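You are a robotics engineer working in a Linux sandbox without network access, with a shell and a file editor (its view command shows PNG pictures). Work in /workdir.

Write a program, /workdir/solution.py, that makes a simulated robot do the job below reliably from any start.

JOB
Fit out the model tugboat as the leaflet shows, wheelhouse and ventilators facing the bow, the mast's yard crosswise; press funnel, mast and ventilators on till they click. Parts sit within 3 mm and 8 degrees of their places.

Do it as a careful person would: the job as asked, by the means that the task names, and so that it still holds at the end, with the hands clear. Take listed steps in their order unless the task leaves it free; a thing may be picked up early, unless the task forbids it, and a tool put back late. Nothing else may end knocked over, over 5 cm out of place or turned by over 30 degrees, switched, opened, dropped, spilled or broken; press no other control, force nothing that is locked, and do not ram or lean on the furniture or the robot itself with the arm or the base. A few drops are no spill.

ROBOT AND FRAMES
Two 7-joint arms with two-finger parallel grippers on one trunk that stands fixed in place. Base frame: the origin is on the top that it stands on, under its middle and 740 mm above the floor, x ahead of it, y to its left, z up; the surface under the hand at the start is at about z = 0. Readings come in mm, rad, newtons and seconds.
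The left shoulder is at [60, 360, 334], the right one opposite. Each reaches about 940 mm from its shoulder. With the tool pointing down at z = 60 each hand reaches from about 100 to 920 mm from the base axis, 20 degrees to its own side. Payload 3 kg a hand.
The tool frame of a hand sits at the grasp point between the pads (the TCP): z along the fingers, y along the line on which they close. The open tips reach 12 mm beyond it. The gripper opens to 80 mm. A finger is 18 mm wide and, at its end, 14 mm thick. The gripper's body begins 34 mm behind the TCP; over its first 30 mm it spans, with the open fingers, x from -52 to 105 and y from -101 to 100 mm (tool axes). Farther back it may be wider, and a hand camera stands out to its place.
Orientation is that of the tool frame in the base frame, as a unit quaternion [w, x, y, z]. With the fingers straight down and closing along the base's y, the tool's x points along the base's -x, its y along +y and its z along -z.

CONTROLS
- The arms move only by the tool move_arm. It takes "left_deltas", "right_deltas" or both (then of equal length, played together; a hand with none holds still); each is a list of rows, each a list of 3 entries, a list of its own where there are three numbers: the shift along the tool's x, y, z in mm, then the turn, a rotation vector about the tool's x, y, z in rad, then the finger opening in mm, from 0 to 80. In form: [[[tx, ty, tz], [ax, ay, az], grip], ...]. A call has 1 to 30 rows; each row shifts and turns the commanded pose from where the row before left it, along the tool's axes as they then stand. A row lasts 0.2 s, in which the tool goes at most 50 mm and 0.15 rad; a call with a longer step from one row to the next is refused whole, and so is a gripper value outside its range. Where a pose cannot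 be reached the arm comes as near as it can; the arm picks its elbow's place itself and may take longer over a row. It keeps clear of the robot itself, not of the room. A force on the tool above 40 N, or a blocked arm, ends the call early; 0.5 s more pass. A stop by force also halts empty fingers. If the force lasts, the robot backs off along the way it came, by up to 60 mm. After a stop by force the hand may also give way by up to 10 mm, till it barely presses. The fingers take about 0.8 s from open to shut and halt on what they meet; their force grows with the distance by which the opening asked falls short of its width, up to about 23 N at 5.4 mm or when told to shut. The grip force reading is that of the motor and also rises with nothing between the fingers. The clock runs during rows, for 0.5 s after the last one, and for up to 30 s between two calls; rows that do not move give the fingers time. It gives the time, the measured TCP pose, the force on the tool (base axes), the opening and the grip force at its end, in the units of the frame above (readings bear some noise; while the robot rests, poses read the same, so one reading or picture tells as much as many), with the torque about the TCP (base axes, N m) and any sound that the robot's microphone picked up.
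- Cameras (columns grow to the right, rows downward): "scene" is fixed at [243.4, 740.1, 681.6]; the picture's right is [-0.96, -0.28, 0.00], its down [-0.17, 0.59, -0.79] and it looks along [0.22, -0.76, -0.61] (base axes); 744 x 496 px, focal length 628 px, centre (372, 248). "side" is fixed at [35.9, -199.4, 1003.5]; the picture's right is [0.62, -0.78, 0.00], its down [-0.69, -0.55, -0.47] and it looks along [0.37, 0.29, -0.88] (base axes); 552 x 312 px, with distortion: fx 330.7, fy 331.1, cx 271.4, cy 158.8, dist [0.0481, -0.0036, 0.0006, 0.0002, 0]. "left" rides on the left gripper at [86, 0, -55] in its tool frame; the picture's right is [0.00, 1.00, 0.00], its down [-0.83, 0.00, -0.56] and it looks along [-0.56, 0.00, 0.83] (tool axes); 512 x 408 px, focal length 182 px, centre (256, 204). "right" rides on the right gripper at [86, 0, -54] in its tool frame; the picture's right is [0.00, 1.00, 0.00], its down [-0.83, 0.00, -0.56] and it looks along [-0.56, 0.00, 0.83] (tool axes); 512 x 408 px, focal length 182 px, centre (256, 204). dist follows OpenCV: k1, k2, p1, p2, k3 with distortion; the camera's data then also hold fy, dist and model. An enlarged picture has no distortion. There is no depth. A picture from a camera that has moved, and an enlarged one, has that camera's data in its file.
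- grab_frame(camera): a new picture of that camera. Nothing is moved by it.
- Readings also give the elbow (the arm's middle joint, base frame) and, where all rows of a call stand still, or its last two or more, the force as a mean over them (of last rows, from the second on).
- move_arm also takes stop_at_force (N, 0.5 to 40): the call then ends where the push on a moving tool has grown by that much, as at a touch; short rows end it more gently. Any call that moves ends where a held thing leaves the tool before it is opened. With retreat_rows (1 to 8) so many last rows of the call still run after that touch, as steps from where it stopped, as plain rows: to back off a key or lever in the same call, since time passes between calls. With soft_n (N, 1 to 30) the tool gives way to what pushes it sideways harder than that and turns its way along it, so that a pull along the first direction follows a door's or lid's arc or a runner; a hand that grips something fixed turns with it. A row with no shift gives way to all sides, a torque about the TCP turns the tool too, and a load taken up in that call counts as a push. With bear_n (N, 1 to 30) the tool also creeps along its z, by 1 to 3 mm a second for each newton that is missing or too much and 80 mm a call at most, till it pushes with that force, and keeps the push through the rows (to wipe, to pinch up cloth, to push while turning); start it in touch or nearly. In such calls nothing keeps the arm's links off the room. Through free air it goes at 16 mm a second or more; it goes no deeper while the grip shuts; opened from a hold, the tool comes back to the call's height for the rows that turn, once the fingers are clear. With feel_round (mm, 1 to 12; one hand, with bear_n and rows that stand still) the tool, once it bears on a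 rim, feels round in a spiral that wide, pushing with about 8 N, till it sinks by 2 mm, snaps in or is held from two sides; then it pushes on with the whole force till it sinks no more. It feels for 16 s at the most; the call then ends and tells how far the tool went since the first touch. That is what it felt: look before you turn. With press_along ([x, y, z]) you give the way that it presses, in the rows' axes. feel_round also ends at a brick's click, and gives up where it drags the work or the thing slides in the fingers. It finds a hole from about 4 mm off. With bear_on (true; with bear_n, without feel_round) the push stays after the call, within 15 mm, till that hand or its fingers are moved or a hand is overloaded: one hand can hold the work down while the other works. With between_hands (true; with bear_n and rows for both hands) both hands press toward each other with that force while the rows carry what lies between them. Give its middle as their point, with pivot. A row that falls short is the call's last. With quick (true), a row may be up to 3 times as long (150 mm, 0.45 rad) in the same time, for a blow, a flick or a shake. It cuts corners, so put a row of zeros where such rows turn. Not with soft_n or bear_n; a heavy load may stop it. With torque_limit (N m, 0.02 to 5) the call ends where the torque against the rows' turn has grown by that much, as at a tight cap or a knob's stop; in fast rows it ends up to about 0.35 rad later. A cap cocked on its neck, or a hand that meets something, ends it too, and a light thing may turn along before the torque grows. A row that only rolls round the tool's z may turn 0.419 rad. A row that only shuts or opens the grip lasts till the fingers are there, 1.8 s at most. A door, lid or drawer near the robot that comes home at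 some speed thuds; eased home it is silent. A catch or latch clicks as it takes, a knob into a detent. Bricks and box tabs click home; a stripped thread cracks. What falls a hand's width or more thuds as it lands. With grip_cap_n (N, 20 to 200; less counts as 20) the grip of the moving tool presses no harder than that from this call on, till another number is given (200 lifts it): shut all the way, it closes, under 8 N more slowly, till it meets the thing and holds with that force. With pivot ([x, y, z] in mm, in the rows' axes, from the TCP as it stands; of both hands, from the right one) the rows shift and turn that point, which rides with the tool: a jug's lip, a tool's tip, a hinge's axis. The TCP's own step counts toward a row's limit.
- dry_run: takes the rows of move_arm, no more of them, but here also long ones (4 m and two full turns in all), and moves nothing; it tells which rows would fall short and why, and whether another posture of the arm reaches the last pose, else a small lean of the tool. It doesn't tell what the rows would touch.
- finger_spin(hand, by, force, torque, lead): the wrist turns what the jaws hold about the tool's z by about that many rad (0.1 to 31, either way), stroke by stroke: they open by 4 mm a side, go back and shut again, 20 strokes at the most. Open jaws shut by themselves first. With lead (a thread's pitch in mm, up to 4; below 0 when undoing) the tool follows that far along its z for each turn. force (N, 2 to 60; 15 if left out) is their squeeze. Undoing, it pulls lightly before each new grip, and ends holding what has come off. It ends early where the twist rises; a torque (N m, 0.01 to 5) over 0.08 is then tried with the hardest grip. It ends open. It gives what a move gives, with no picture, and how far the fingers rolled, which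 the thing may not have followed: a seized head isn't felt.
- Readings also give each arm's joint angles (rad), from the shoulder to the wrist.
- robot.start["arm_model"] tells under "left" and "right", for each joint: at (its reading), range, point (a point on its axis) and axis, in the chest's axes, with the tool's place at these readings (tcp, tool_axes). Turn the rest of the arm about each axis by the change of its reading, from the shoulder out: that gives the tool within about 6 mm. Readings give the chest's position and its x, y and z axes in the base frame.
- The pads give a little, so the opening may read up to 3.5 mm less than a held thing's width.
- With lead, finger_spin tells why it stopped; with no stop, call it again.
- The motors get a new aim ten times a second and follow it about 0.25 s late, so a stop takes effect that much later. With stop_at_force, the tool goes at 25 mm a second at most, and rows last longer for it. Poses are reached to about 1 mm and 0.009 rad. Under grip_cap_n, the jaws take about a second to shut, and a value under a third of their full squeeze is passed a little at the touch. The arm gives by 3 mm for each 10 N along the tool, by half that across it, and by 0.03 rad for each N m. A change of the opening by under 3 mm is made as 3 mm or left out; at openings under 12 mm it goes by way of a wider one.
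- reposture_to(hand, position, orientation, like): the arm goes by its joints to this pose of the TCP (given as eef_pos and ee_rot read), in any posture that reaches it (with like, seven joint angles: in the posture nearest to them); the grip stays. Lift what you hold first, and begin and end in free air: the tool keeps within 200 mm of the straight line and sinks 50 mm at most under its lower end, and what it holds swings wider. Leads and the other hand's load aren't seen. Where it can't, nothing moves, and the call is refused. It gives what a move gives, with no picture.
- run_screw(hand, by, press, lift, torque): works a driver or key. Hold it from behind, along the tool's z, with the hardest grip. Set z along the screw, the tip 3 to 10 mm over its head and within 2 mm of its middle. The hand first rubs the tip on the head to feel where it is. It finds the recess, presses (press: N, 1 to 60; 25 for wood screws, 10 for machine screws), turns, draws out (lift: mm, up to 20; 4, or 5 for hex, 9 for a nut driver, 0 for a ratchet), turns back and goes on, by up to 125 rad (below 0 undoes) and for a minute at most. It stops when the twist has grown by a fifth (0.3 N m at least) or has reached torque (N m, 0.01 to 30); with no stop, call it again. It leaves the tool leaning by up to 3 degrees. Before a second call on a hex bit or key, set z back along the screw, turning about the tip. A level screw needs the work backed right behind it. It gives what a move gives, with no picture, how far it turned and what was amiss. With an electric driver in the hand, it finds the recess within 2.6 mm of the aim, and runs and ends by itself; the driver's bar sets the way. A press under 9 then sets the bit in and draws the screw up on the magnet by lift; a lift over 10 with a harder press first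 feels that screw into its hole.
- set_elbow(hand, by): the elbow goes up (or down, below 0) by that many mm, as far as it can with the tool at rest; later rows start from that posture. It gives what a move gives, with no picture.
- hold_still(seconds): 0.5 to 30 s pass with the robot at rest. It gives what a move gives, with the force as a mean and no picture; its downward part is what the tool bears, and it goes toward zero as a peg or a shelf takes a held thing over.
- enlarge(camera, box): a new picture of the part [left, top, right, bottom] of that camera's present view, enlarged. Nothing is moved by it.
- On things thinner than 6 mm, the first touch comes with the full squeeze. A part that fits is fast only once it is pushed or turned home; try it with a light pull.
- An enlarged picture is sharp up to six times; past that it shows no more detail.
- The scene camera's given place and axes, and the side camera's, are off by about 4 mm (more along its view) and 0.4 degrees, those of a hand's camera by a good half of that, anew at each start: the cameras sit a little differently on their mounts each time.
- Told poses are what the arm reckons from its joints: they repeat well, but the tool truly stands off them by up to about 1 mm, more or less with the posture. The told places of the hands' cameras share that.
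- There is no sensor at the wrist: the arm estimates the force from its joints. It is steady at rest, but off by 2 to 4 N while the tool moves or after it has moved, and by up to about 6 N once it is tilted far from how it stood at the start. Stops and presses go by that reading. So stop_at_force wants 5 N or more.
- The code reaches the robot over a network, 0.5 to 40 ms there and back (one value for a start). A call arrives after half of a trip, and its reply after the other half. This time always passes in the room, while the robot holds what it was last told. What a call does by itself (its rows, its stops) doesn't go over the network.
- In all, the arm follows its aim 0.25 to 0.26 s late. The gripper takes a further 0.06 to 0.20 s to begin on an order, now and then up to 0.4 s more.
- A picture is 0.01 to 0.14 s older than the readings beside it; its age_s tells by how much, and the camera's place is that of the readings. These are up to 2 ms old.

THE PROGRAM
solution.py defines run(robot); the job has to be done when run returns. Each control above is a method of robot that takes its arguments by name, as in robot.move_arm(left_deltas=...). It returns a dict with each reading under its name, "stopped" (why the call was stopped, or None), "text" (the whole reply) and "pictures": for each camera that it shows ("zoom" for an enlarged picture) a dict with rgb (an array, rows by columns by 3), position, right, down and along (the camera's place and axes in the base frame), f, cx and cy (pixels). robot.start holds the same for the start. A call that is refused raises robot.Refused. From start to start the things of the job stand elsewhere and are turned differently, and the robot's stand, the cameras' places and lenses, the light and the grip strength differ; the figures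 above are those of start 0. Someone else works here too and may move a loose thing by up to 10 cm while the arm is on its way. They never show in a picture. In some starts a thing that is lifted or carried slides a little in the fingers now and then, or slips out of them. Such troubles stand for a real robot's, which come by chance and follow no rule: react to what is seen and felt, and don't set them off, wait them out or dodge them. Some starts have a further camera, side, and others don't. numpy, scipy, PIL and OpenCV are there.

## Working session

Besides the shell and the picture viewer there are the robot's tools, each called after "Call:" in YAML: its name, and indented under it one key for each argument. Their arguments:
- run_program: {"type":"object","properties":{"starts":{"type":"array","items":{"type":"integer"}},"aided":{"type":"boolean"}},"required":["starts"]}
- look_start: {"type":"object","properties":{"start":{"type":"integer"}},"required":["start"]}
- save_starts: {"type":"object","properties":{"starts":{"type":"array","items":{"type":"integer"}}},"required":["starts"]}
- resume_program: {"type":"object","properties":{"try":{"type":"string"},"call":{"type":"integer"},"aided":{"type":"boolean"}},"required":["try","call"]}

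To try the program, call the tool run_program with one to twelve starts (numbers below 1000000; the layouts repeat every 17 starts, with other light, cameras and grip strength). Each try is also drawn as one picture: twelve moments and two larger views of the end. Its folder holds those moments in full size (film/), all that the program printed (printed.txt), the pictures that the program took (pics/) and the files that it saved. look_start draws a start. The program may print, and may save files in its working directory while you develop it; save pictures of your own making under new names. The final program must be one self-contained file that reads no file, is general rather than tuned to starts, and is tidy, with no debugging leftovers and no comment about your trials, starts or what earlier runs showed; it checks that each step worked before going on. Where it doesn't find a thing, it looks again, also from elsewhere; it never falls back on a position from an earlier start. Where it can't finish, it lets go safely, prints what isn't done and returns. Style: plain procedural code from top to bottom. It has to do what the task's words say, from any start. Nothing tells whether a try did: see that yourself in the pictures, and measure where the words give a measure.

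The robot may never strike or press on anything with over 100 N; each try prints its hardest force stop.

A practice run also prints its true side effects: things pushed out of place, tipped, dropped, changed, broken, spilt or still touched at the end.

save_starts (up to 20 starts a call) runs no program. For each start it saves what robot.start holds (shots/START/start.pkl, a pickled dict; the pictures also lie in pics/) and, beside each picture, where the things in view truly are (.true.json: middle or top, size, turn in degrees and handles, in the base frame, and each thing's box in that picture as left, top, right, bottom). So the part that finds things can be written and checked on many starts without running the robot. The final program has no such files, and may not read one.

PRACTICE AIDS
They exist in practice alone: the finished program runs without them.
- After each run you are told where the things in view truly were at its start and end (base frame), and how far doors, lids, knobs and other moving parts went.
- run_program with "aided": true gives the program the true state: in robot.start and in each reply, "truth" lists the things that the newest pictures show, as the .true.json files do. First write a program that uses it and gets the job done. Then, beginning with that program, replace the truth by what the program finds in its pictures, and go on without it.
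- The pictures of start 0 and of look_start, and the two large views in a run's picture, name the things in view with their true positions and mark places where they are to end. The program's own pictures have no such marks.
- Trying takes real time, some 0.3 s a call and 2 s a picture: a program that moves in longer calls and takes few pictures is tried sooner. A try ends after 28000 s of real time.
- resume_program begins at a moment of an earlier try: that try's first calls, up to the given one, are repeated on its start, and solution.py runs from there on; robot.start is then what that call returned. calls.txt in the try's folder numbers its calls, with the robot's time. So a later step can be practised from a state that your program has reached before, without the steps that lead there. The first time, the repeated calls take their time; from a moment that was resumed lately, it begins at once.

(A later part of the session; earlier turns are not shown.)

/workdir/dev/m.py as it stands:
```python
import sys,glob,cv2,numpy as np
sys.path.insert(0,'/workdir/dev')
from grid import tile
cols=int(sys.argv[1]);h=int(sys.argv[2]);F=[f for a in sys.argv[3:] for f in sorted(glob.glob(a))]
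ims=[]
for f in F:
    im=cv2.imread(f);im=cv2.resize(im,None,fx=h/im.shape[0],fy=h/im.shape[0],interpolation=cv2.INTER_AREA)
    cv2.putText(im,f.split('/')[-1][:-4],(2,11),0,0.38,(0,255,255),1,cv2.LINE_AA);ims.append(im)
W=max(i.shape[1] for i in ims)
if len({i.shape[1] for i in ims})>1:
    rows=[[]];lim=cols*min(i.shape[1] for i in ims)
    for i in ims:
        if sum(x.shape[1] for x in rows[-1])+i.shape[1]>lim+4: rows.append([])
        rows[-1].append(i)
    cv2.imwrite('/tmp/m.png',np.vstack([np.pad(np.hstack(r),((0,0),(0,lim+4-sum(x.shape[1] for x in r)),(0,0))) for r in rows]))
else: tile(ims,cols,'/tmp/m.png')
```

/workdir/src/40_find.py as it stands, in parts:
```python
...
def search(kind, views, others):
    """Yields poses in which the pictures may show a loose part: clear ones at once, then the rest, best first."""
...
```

Call:
run_program:
  starts: [165,166,153,154]

```text
start 165: the program ran to its end; ended at 2066 s after 1176 calls; force stops 0; side effects: none; picture: runs/030_start165/film.png
truly, at the start (base frame, mm): deckhouse middle [130.0, 84.0, 27.0], turned -129.0 degrees; wheelhouse middle [99.0, -65.0, 30.0], turned -128.0 degrees; towing winch middle [244.0, -276.0, 24.0], turned 98.0 degrees; lifeboat middle [193.0, -184.0, 23.0], turned 16.0 degrees; funnel middle [224.0, 212.0, 23.0], turned -81.0 degrees; cowl ventilator middle [235.0, 260.0, 16.0], turned 142.0 degrees; cowl ventilator middle [269.0, 286.0, 7.0], turned 101.0 degrees; mast middle [117.0, -172.0, 12.0], turned -116.0 degrees; tugboat leaflet middle [519.0, 10.0, 133.0], turned -87.0 degrees; tugboat hull middle [310.0, -9.0, 47.0], turned -90.0 degrees; green project board middle [255.0, -9.0, 9.0], turned -90.0 degrees
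truly, at the end (base frame, mm): deckhouse middle [311.0, 1.0, 93.0], turned -90.0 degrees; wheelhouse middle [312.0, 44.0, 126.0], turned -90.0 degrees; towing winch middle [311.0, -89.0, 90.0], turned -90.0 degrees; lifeboat middle [311.0, -131.0, 89.0], turned -91.0 degrees; funnel middle [311.0, -7.0, 135.0], turned -57.0 degrees; cowl ventilator middle [296.0, -47.0, 120.0], turned -90.0 degrees; cowl ventilator middle [326.0, -47.0, 120.0], turned -90.0 degrees; mast middle [312.0, 97.0, 135.0], turned 96.0 degrees
vent 1: it has slid too far in the fingers
vent 1: it has slid too far in the fingers
vent 1: it has slid too far in the fingers
vent 1: it has slid too far in the fingers
vent 1: it has slid too far in the fingers
vent 1: it has slid too far in the fingers
mast: the arm does not get there
The tugboat is fitted out.

start 166: the program ran to its end; ended at 1206 s after 722 calls; force stops 0; side effects: none; picture: runs/030_start166/film.png
truly, at the start (base frame, mm): deckhouse middle [373.0, 248.0, 27.0], turned 156.0 degrees; wheelhouse middle [315.0, -258.0, 34.0], turned -27.0 degrees; towing winch middle [328.0, -102.0, 24.0], turned 97.0 degrees; lifeboat middle [261.0, -250.0, 23.0], turned 172.0 degrees; funnel middle [264.0, 259.0, 23.0], turned -118.0 degrees; cowl ventilator middle [205.0, 77.0, 11.0], turned 119.0 degrees; cowl ventilator middle [221.0, 255.0, 16.0], turned 113.0 degrees; mast middle [209.0, -177.0, 11.0], turned 175.0 degrees; tugboat leaflet middle [619.0, -16.0, 133.0], turned -91.0 degrees; tugboat hull middle [410.0, -9.0, 47.0], turned -90.0 degrees; green project board middle [355.0, -9.0, 9.0], turned -90.0 degrees
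truly, at the end (base frame, mm): deckhouse middle [410.0, 1.0, 93.0], turned -90.0 degrees; wheelhouse middle [410.0, 44.0, 126.0], turned -90.0 degrees; towing winch middle [411.0, -89.0, 90.0], turned -90.0 degrees; lifeboat middle [411.0, -131.0, 89.0], turned -90.0 degrees; funnel middle [410.0, -7.0, 135.0], turned -73.0 degrees; cowl ventilator middle [396.0, -48.0, 120.0], turned -89.0 degrees; cowl ventilator middle [426.0, -47.0, 120.0], turned -90.0 degrees; mast middle [410.0, 97.0, 135.0], turned 90.0 degrees
The tugboat is fitted out.

start 153: the program ran to its end; ended at 841 s after 563 calls; force stops 0; side effects: none; picture: runs/030_start153/film.png
truly, at the start (base frame, mm): deckhouse middle [242.0, 92.0, 27.0], turned 15.0 degrees; wheelhouse middle [288.0, -250.0, 34.0], turned 122.0 degrees; towing winch middle [446.0, -273.0, 24.0], turned 34.0 degrees; lifeboat middle [253.0, -137.0, 23.0], turned -148.0 degrees; funnel middle [406.0, 280.0, 20.0], turned 168.0 degrees; cowl ventilator middle [370.0, 265.0, 16.0], turned 126.0 degrees; cowl ventilator middle [256.0, 21.0, 16.0], turned 22.0 degrees; mast middle [237.0, -52.0, 14.0], turned -133.0 degrees; tugboat leaflet middle [614.0, 0.0, 133.0], turned -89.0 degrees; tugboat hull middle [410.0, -9.0, 47.0], turned -90.0 degrees
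truly, at the end (base frame, mm): deckhouse middle [410.0, 0.0, 93.0], turned -90.0 degrees; wheelhouse middle [411.0, 44.0, 126.0], turned -90.0 degrees; towing winch middle [410.0, -90.0, 90.0], turned 90.0 degrees; lifeboat middle [410.0, -132.0, 89.0], turned -90.0 degrees; funnel middle [410.0, -8.0, 135.0], turned 152.0 degrees; cowl ventilator middle [395.0, -48.0, 120.0], turned -90.0 degrees; cowl ventilator middle [425.0, -48.0, 120.0], turned -89.0 degrees; mast middle [410.0, 97.0, 135.0], turned 90.0 degrees
The tugboat is fitted out.

start 154: the program ran to its end; ended at 1718 s after 1073 calls; force stops 0; side effects: none; picture: runs/030_start154/film.png
truly, at the start (base frame, mm): deckhouse middle [307.0, 91.0, 27.0], turned -91.0 degrees; wheelhouse middle [198.0, 46.0, 30.0], turned 132.0 degrees; towing winch middle [508.0, -227.0, 20.0], turned 76.0 degrees; lifeboat middle [258.0, -167.0, 23.0], turned 30.0 degrees; funnel middle [335.0, 311.0, 23.0], turned -35.0 degrees; cowl ventilator middle [302.0, 215.0, 16.0], turned -140.0 degrees; cowl ventilator middle [438.0, 305.0, 16.0], turned -165.0 degrees; mast middle [395.0, -195.0, 14.0], turned 30.0 degrees; tugboat leaflet middle [619.0, 54.0, 133.0], turned -87.0 degrees; tugboat hull middle [410.0, 41.0, 47.0], turned -90.0 degrees; green project board middle [355.0, 41.0, 9.0], turned -90.0 degrees
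truly, at the end (base frame, mm): deckhouse middle [411.0, 51.0, 93.0], turned -90.0 degrees; wheelhouse middle [411.0, 94.0, 126.0], turned -90.0 degrees; towing winch middle [411.0, -39.0, 90.0], turned 90.0 degrees; lifeboat middle [411.0, -81.0, 89.0], turned -90.0 degrees; funnel middle [411.0, 43.0, 135.0], turned -46.0 degrees; cowl ventilator middle [426.0, 2.0, 120.0], turned -95.0 degrees; cowl ventilator middle [396.0, 3.0, 120.0], turned -90.0 degrees; mast middle [411.0, 147.0, 135.0], turned 90.0 degrees
funnel: it has left the fingers
vent 1: it has left the fingers
vent 1: it has slid too far in the fingers
vent 1: it has slid too far in the fingers
The tugboat is fitted out.
```

View /workdir/runs/030_start165/film.png

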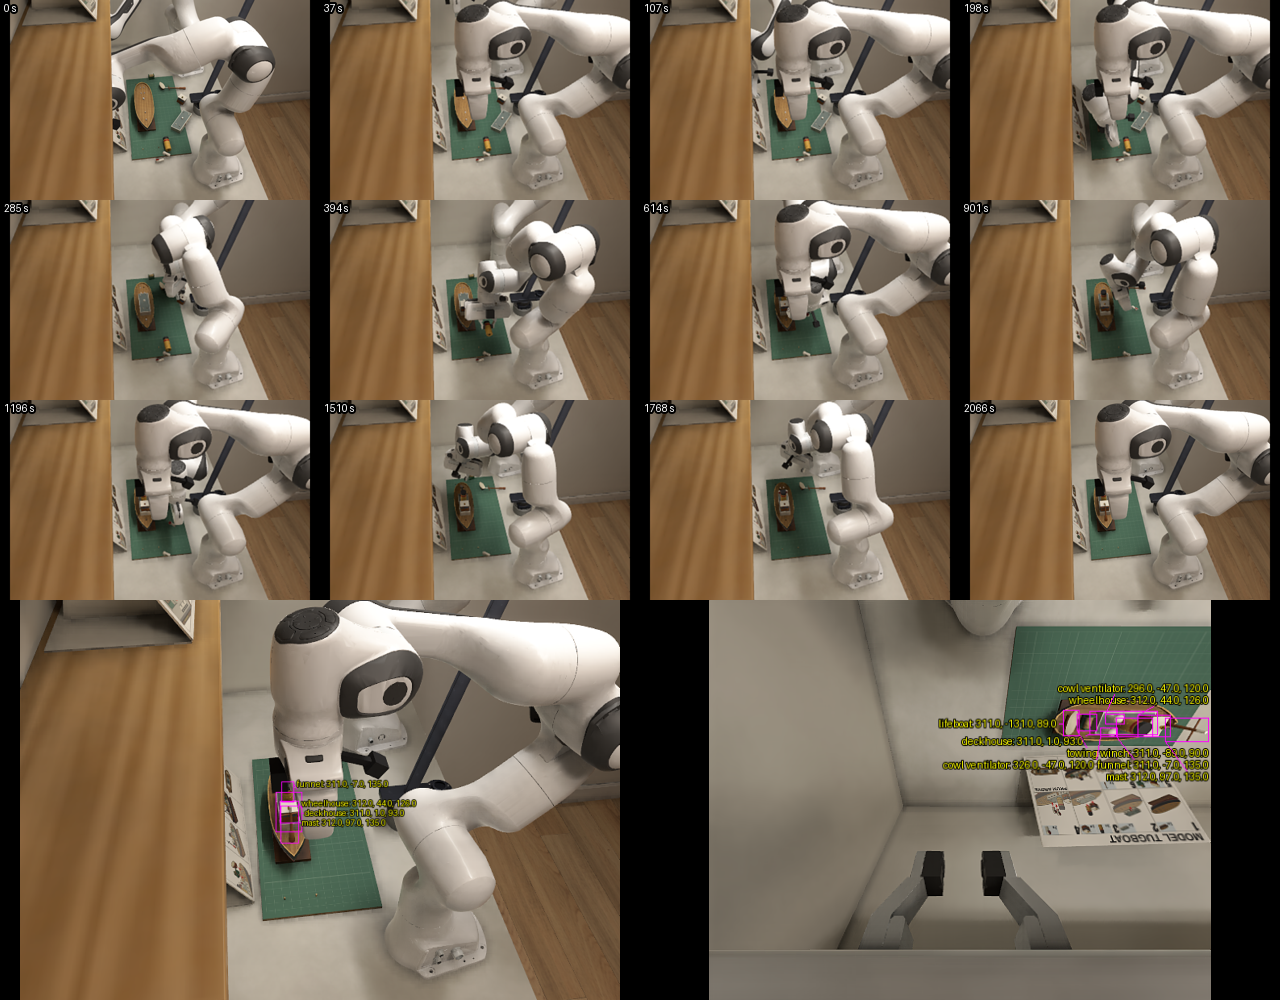

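```bash
cd /workdir/runs/030_start165; python3 - <<'E'
import json,glob,re,numpy as np,subprocess
fs=sorted(glob.glob('pics/*_zoom.json'),key=lambda f:int(re.search(r'(\d+)_',f).group(1)))
L=[]
for f in fs:
    d=json.load(open(f)); L.append((re.search(r'(\d+)_',f).group(1),[round(x) for x in d['position']],round(d['f'])))
for l in L[-52:]: print(*l,end=' | ')
E
```

```text
1034 [281, -153, 202] 1090 | 1040 [164, -193, 183] 809 | 1042 [149, -200, 146] 838 | 1050 [137, -201, 178] 637 | 1055 [268, -117, 244] 562 | 1057 [311, -73, 233] 624 | 1058 [311, -73, 233] 693 | 1062 [310, -74, 202] 628 | 1063 [310, -74, 202] 541 | 1068 [311, -75, 184] 628 | 1069 [311, -75, 184] 628 | 1073 [311, -94, 232] 550 | 1077 [190, -44, 152] 706 | 1079 [247, -101, 151] 882 | 1086 [184, -108, 146] 463 | 1098 [236, -92, 151] 662 | 1100 [236, -171, 151] 664 | 1109 [236, -279, 392] 449 | 1110 [236, -279, 392] 650 | 1111 [236, -279, 392] 684 | 1114 [236, -98, 392] 449 | 1115 [236, -98, 392] 650 | 1116 [236, -98, 392] 680 | 1124 [235, 260, 390] 454 | 1125 [235, 260, 390] 656 | 1126 [235, 260, 390] 689 | 1129 [235, 80, 391] 454 | 1130 [235, 80, 391] 660 | 1131 [235, 80, 391] 689 | 1135 [179, -16, 193] 780 | 1137 [236, -73, 192] 775 | 1148 [179, -15, 193] 772 | 1150 [236, -72, 193] 775 | 1162 [116, -156, 167] 413 | 1164 [96, -175, 137] 360 | 1172 [78, -188, 173] 300 | 1180 [318, 239, 168] 562 | 1182 [277, 197, 161] 296 | 1183 [277, 197, 161] 469 | 1187 [276, 199, 126] 295 | 1188 [276, 199, 125] 504 | 1193 [275, 196, 107] 295 | 1196 [275, 196, 106] 295 | 1200 [262, 230, 140] 285 | 1205 [453, 43, 232] 441 | 1207 [452, -38, 234] 441 | 1210 [344, 134, 304] 705 | 1212 [399, 77, 306] 706 | 1221 [344, 0, 270] 862 | 1223 [401, -57, 269] 861 | 1226 [343, -44, 267] 869 | 1228 [401, -100, 267] 869 | 
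```

Call:
run_program:
  starts: [155,158,169,156,160,168]

```text
start 155: the program ran to its end; ended at 1133 s after 727 calls; force stops 0; side effects: none; picture: runs/031_start155/film.png
truly, at the start (base frame, mm): deckhouse middle [203.0, 52.0, 27.0], turned 106.0 degrees; wheelhouse middle [231.0, -229.0, 34.0], turned -162.0 degrees; towing winch middle [276.0, -129.0, 24.0], turned 75.0 degrees; lifeboat middle [226.0, -304.0, 23.0], turned -44.0 degrees; funnel middle [287.0, 195.0, 23.0], turned 24.0 degrees; cowl ventilator middle [277.0, -14.0, 16.0], turned -129.0 degrees; cowl ventilator middle [286.0, 47.0, 16.0], turned 0.0 degrees; mast middle [287.0, -308.0, 14.0], turned -96.0 degrees; tugboat leaflet middle [560.0, -102.0, 133.0], turned -91.0 degrees; tugboat hull middle [360.0, -59.0, 47.0], turned -90.0 degrees; green project board middle [305.0, -59.0, 9.0], turned -90.0 degrees
truly, at the end (base frame, mm): deckhouse middle [360.0, -49.0, 93.0], turned -90.0 degrees; wheelhouse middle [360.0, -6.0, 126.0], turned -90.0 degrees; towing winch middle [360.0, -139.0, 90.0], turned 90.0 degrees; lifeboat middle [361.0, -181.0, 89.0], turned -90.0 degrees; funnel middle [360.0, -57.0, 135.0], turned -171.0 degrees; cowl ventilator middle [346.0, -97.0, 120.0], turned -90.0 degrees; cowl ventilator middle [376.0, -97.0, 120.0], turned -90.0 degrees; mast middle [360.0, 47.0, 135.0], turned 90.0 degrees
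The tugboat is fitted out.

start 158: the program ran to its end; ended at 1765 s after 1038 calls; force stops 0; side effects: none; picture: runs/031_start158/film.png
truly, at the start (base frame, mm): deckhouse middle [162.0, 124.0, 25.0], turned 24.0 degrees; wheelhouse middle [179.0, -144.0, 34.0], turned 95.0 degrees; towing winch middle [253.0, -113.0, 24.0], turned -65.0 degrees; lifeboat middle [283.0, -421.0, 23.0], turned 88.0 degrees; funnel middle [440.0, 61.0, 23.0], turned -160.0 degrees; cowl ventilator middle [335.0, 104.0, 16.0], turned -116.0 degrees; cowl ventilator middle [385.0, 109.0, 16.0], turned 122.0 degrees; mast middle [243.0, -378.0, 14.0], turned 31.0 degrees; tugboat leaflet middle [575.0, -159.0, 133.0], turned -90.0 degrees; tugboat hull middle [360.0, -159.0, 47.0], turned -90.0 degrees; green project board middle [305.0, -159.0, 9.0], turned -90.0 degrees
truly, at the end (base frame, mm): deckhouse middle [361.0, -148.0, 93.0], turned -90.0 degrees; wheelhouse middle [361.0, -104.0, 126.0], turned -90.0 degrees; towing winch middle [360.0, -237.0, 90.0], turned -90.0 degrees; lifeboat middle [360.0, -280.0, 89.0], turned -90.0 degrees; funnel middle [361.0, -156.0, 135.0], turned -30.0 degrees; cowl ventilator middle [346.0, -196.0, 120.0], turned -90.0 degrees; cowl ventilator middle [376.0, -196.0, 120.0], turned -90.0 degrees; mast middle [361.0, -52.0, 135.0], turned 90.0 degrees
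funnel: the boat is not as it was seen
The tugboat is fitted out.

start 169: the program ran to its end; ended at 983 s after 681 calls; force stops 0; side effects: none; picture: runs/031_start169/film.png
truly, at the start (base frame, mm): deckhouse middle [209.0, 145.0, 26.0], turned 132.0 degrees; wheelhouse middle [412.0, -184.0, 34.0], turned 32.0 degrees; towing winch middle [179.0, 55.0, 11.0], turned -24.0 degrees; lifeboat middle [304.0, -188.0, 23.0], turned 177.0 degrees; funnel middle [258.0, 294.0, 23.0], turned -32.0 degrees; cowl ventilator middle [303.0, 262.0, 16.0], turned 21.0 degrees; cowl ventilator middle [404.0, 284.0, 16.0], turned 22.0 degrees; mast middle [475.0, -239.0, 12.0], turned -158.0 degrees; tugboat leaflet middle [630.0, 71.0, 133.0], turned -89.0 degrees; tugboat hull middle [410.0, 41.0, 47.0], turned -90.0 degrees; green project board middle [355.0, 41.0, 9.0], turned -90.0 degrees
truly, at the end (base frame, mm): deckhouse middle [411.0, 51.0, 93.0], turned -90.0 degrees; wheelhouse middle [411.0, 94.0, 126.0], turned -89.0 degrees; towing winch middle [410.0, -39.0, 90.0], turned 90.0 degrees; lifeboat middle [410.0, -81.0, 89.0], turned -90.0 degrees; funnel middle [411.0, 43.0, 135.0], turned -31.0 degrees; cowl ventilator middle [426.0, 2.0, 120.0], turned -90.0 degrees; cowl ventilator middle [396.0, 2.0, 120.0], turned -90.0 degrees; mast middle [410.0, 147.0, 135.0], turned 89.0 degrees
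The tugboat is fitted out.

start 156: the program ran to its end; ended at 1494 s after 862 calls; force stops 0; side effects: none; picture: runs/031_start156/film.png
truly, at the start (base frame, mm): deckhouse middle [205.0, 221.0, 25.0], turned -108.0 degrees; wheelhouse middle [229.0, -58.0, 34.0], turned -39.0 degrees; towing winch middle [286.0, -212.0, 24.0], turned 138.0 degrees; lifeboat middle [306.0, -39.0, 23.0], turned 47.0 degrees; funnel middle [330.0, 175.0, 23.0], turned -84.0 degrees; cowl ventilator middle [174.0, 138.0, 7.0], turned 2.0 degrees; cowl ventilator middle [285.0, 97.0, 16.0], turned -151.0 degrees; mast middle [233.0, -232.0, 14.0], turned 118.0 degrees; tugboat leaflet middle [615.0, -29.0, 133.0], turned -89.0 degrees; tugboat hull middle [410.0, -9.0, 47.0], turned -90.0 degrees; green project board middle [355.0, -9.0, 9.0], turned -90.0 degrees
truly, at the end (base frame, mm): deckhouse middle [412.0, 7.0, 93.0], turned -91.0 degrees; wheelhouse middle [413.0, 50.0, 126.0], turned -91.0 degrees; towing winch middle [411.0, -83.0, 90.0], turned 88.0 degrees; lifeboat middle [410.0, -125.0, 89.0], turned -91.0 degrees; funnel middle [412.0, -1.0, 135.0], turned -91.0 degrees; cowl ventilator middle [426.0, -42.0, 120.0], turned -91.0 degrees; cowl ventilator middle [396.0, -41.0, 120.0], turned -91.0 degrees; mast middle [413.0, 103.0, 135.0], turned 89.0 degrees
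vent 2: it has slid too far in the fingers
vent 2: it has slid too far in the fingers
The tugboat is fitted out.

start 160: the program ran to its end; ended at 941 s after 657 calls; force stops 0; side effects: none; picture: runs/031_start160/film.png
truly, at the start (base frame, mm): deckhouse middle [205.0, -16.0, 25.0], turned 164.0 degrees; wheelhouse middle [475.0, -396.0, 31.0], turned -55.0 degrees; towing winch middle [204.0, -228.0, 21.0], turned 131.0 degrees; lifeboat middle [370.0, -399.0, 18.0], turned 36.0 degrees; funnel middle [512.0, 242.0, 14.0], turned -107.0 degrees; cowl ventilator middle [264.0, 86.0, 16.0], turned -71.0 degrees; cowl ventilator middle [233.0, 123.0, 16.0], turned 172.0 degrees; mast middle [329.0, -280.0, 14.0], turned -51.0 degrees; tugboat leaflet middle [614.0, -96.0, 133.0], turned -89.0 degrees; tugboat hull middle [410.0, -109.0, 47.0], turned -90.0 degrees; green project board middle [355.0, -109.0, 9.0], turned -90.0 degrees
truly, at the end (base frame, mm): deckhouse middle [410.0, -99.0, 93.0], turned -90.0 degrees; wheelhouse middle [410.0, -56.0, 126.0], turned -90.0 degrees; towing winch middle [411.0, -189.0, 90.0], turned 90.0 degrees; lifeboat middle [411.0, -231.0, 89.0], turned -90.0 degrees; funnel middle [410.0, -107.0, 135.0], turned -110.0 degrees; cowl ventilator middle [396.0, -147.0, 120.0], turned -90.0 degrees; cowl ventilator middle [426.0, -147.0, 120.0], turned -90.0 degrees; mast middle [410.0, -3.0, 135.0], turned 90.0 degrees
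The tugboat is fitted out.

start 168: the program ran to its end; ended at 1650 s after 1031 calls; force stops 0; side effects: none; picture: runs/031_start168/film.png
truly, at the start (base frame, mm): deckhouse middle [219.0, 68.0, 27.0], turned 9.0 degrees; wheelhouse middle [265.0, -38.0, 34.0], turned -89.0 degrees; towing winch middle [152.0, -169.0, 21.0], turned 123.0 degrees; lifeboat middle [224.0, -116.0, 23.0], turned 98.0 degrees; funnel middle [377.0, 225.0, 23.0], turned -11.0 degrees; cowl ventilator middle [235.0, 134.0, 16.0], turned 130.0 degrees; cowl ventilator middle [209.0, 182.0, 16.0], turned -55.0 degrees; mast middle [359.0, -242.0, 14.0], turned 34.0 degrees; tugboat leaflet middle [569.0, 55.0, 133.0], turned -90.0 degrees; tugboat hull middle [360.0, -9.0, 47.0], turned -90.0 degrees; green project board middle [305.0, -9.0, 9.0], turned -90.0 degrees
truly, at the end (base frame, mm): deckhouse middle [361.0, 0.0, 93.0], turned -90.0 degrees; wheelhouse middle [361.0, 43.0, 126.0], turned -90.0 degrees; towing winch middle [361.0, -90.0, 90.0], turned -90.0 degrees; lifeboat middle [362.0, -132.0, 89.0], turned -90.0 degrees; funnel middle [361.0, -8.0, 135.0], turned -44.0 degrees; cowl ventilator middle [346.0, -49.0, 120.0], turned -90.0 degrees; cowl ventilator middle [376.0, -48.0, 120.0], turned -90.0 degrees; mast middle [361.0, 96.0, 135.0], turned 90.0 degrees
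deckhouse: it has left the fingers
vent 1: it is not between the fingers as it should be
vent 1: no arm gets there
vent 1: it is no longer there
The tugboat is fitted out.
```

```bash
cd /workdir; cmp solution.py dev/final_v3.py && cmp solution.py runs/031_start168/solution.py && cmp solution.py runs/030_start165/solution.py && echo same; grep -n -i -E "#DEV|open\(|pickle|truth|np\.load|imwrite|imread|sleep|start [0-9]|trial|earlier run|note\(|show\(" solution.py; sed -n 1,22p solution.py; python3 - <<'E'
import numpy as np
E={165:[(311,1),(312,44),(311,-89),(311,-131),(311,-7),(296,-47),(326,-47),(312,97)],
166:[(410,1),(410,44),(411,-89),(411,-131),(410,-7),(396,-48),(426,-47),(410,97)],
153:[(410,0),(411,44),(410,-90),(410,-132),(410,-8),(395,-48),(425,-48),(410,97)],
154:[(411,51),(411,94),(411,-39),(411,-81),(411,43),(396,3),(426,2),(411,147)],
155:[(360,-49),(360,-6),(360,-139),(361,-181),(360,-57),(346,-97),(376,-97),(360,47)],
158:[(361,-148),(361,-104),(360,-237),(360,-280),(361,-156),(346,-196),(376,-196),(361,-52)],
169:[(411,51),(411,94),(410,-39),(410,-81),(411,43),(396,2),(426,2),(410,147)],
156:[(412,7),(413,50),(411,-83),(410,-125),(412,-1),(396,-41),(426,-42),(413,103)],
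160:[(410,-99),(410,-56),(411,-189),(411,-231),(410,-107),(396,-147),(426,-147),(410,-3)],
168:[(361,0),(361,43),(361,-90),(362,-132),(361,-8),(346,-49),(376,-48),(361,96)]}
N=np.array([(0,10),(0,53),(0,-80),(0,-122),(0,2),(-15,-39),(15,-39),(0,106)],float)
for s,P in E.items():
    P=np.array(P,float);a=(N-N.mean(0))@[1,1j];b=(P-P.mean(0))@[1,1j];r=np.exp(1j*np.angle((b*a.conj()).sum()))
    print(s,'worst mm',np.abs(b-a*r).max().round(1),'boat turn',np.degrees(np.angle(r)).round(1))
E
python3 dev/m.py 2 760 runs/031_start158/film.png runs/031_start168/film.png
```

```text
same
"""Fits out the model tugboat in the order of its leaflet.

Lengths are in mm, angles in degrees unless they are joint angles. A pose is a 4x4 matrix.
The frame of the hull and of every part has x toward the bow, y to port and z up, with the
origin in the middle of the deck or of the part's underside.
"""
from contextlib import suppress
from functools import lru_cache
from itertools import islice

import cv2
import numpy as np
from numpy.linalg import inv as inverse
from scipy.spatial import ConvexHull, cKDTree
from scipy.spatial.transform import Rotation


# ---------------------------------------------------------------- poses

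X, Y, Z = np.eye(3)


165 worst mm 0.8 boat turn -0.3
166 worst mm 0.8 boat turn 0.4
153 worst mm 0.9 boat turn -0.1
154 worst mm 0.9 boat turn -0.0
155 worst mm 1.0 boat turn 0.2
158 worst mm 0.7 boat turn -0.3
169 worst mm 0.8 boat turn -0.1
156 worst mm 0.7 boat turn -0.8
160 worst mm 0.9 boat turn 0.3
168 worst mm 0.9 boat turn 0.2
```

View /tmp/m.png

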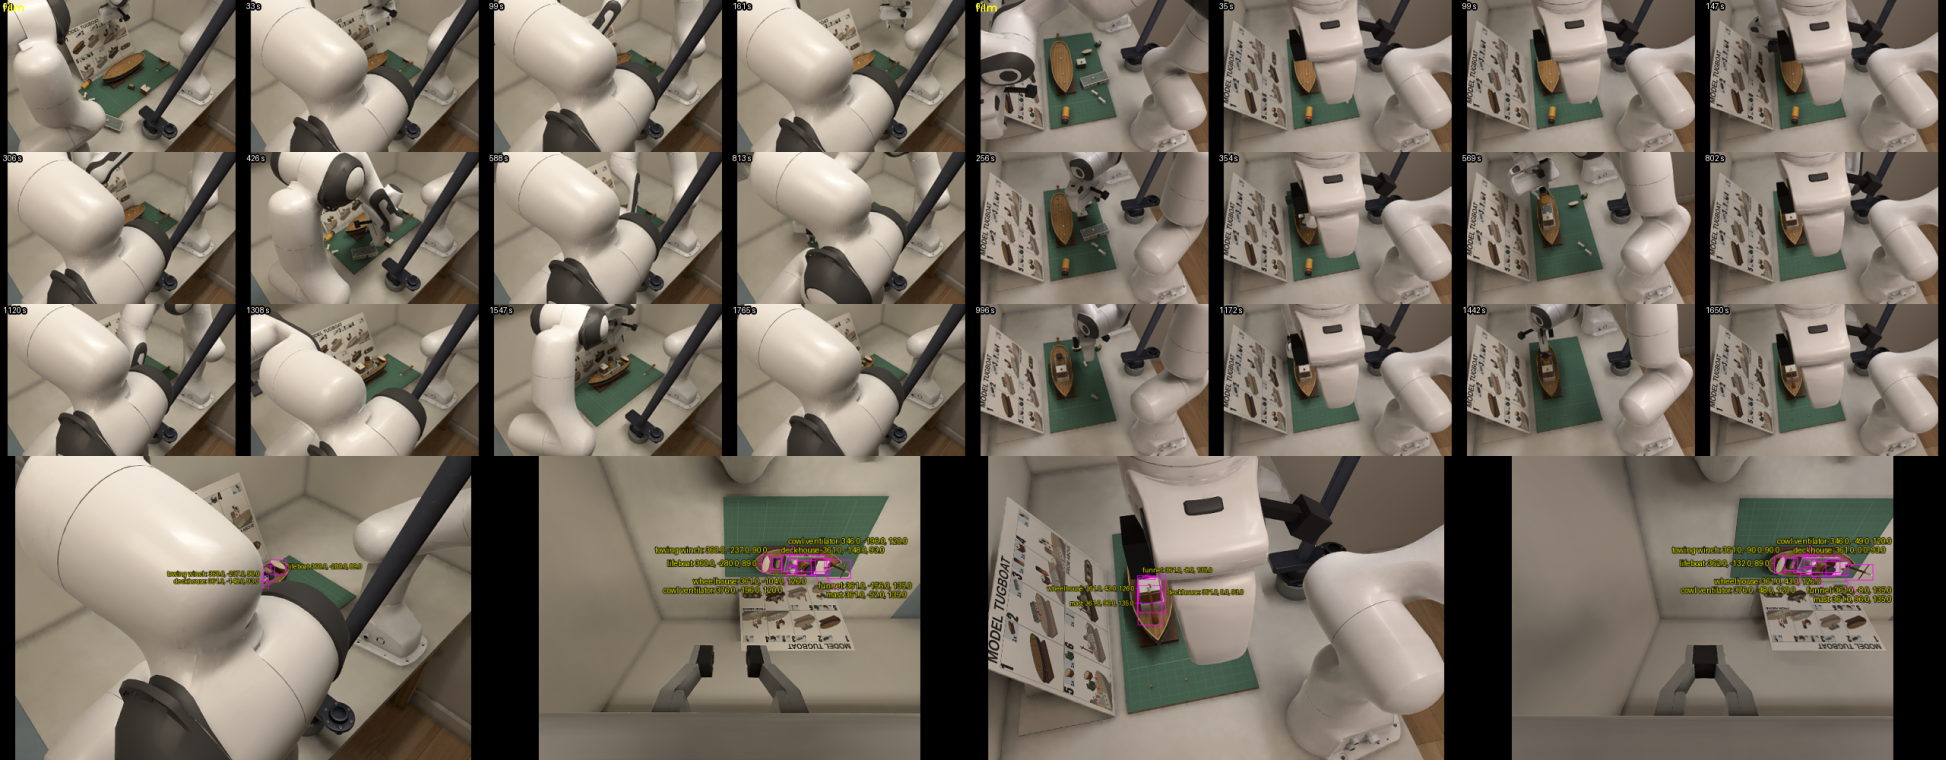

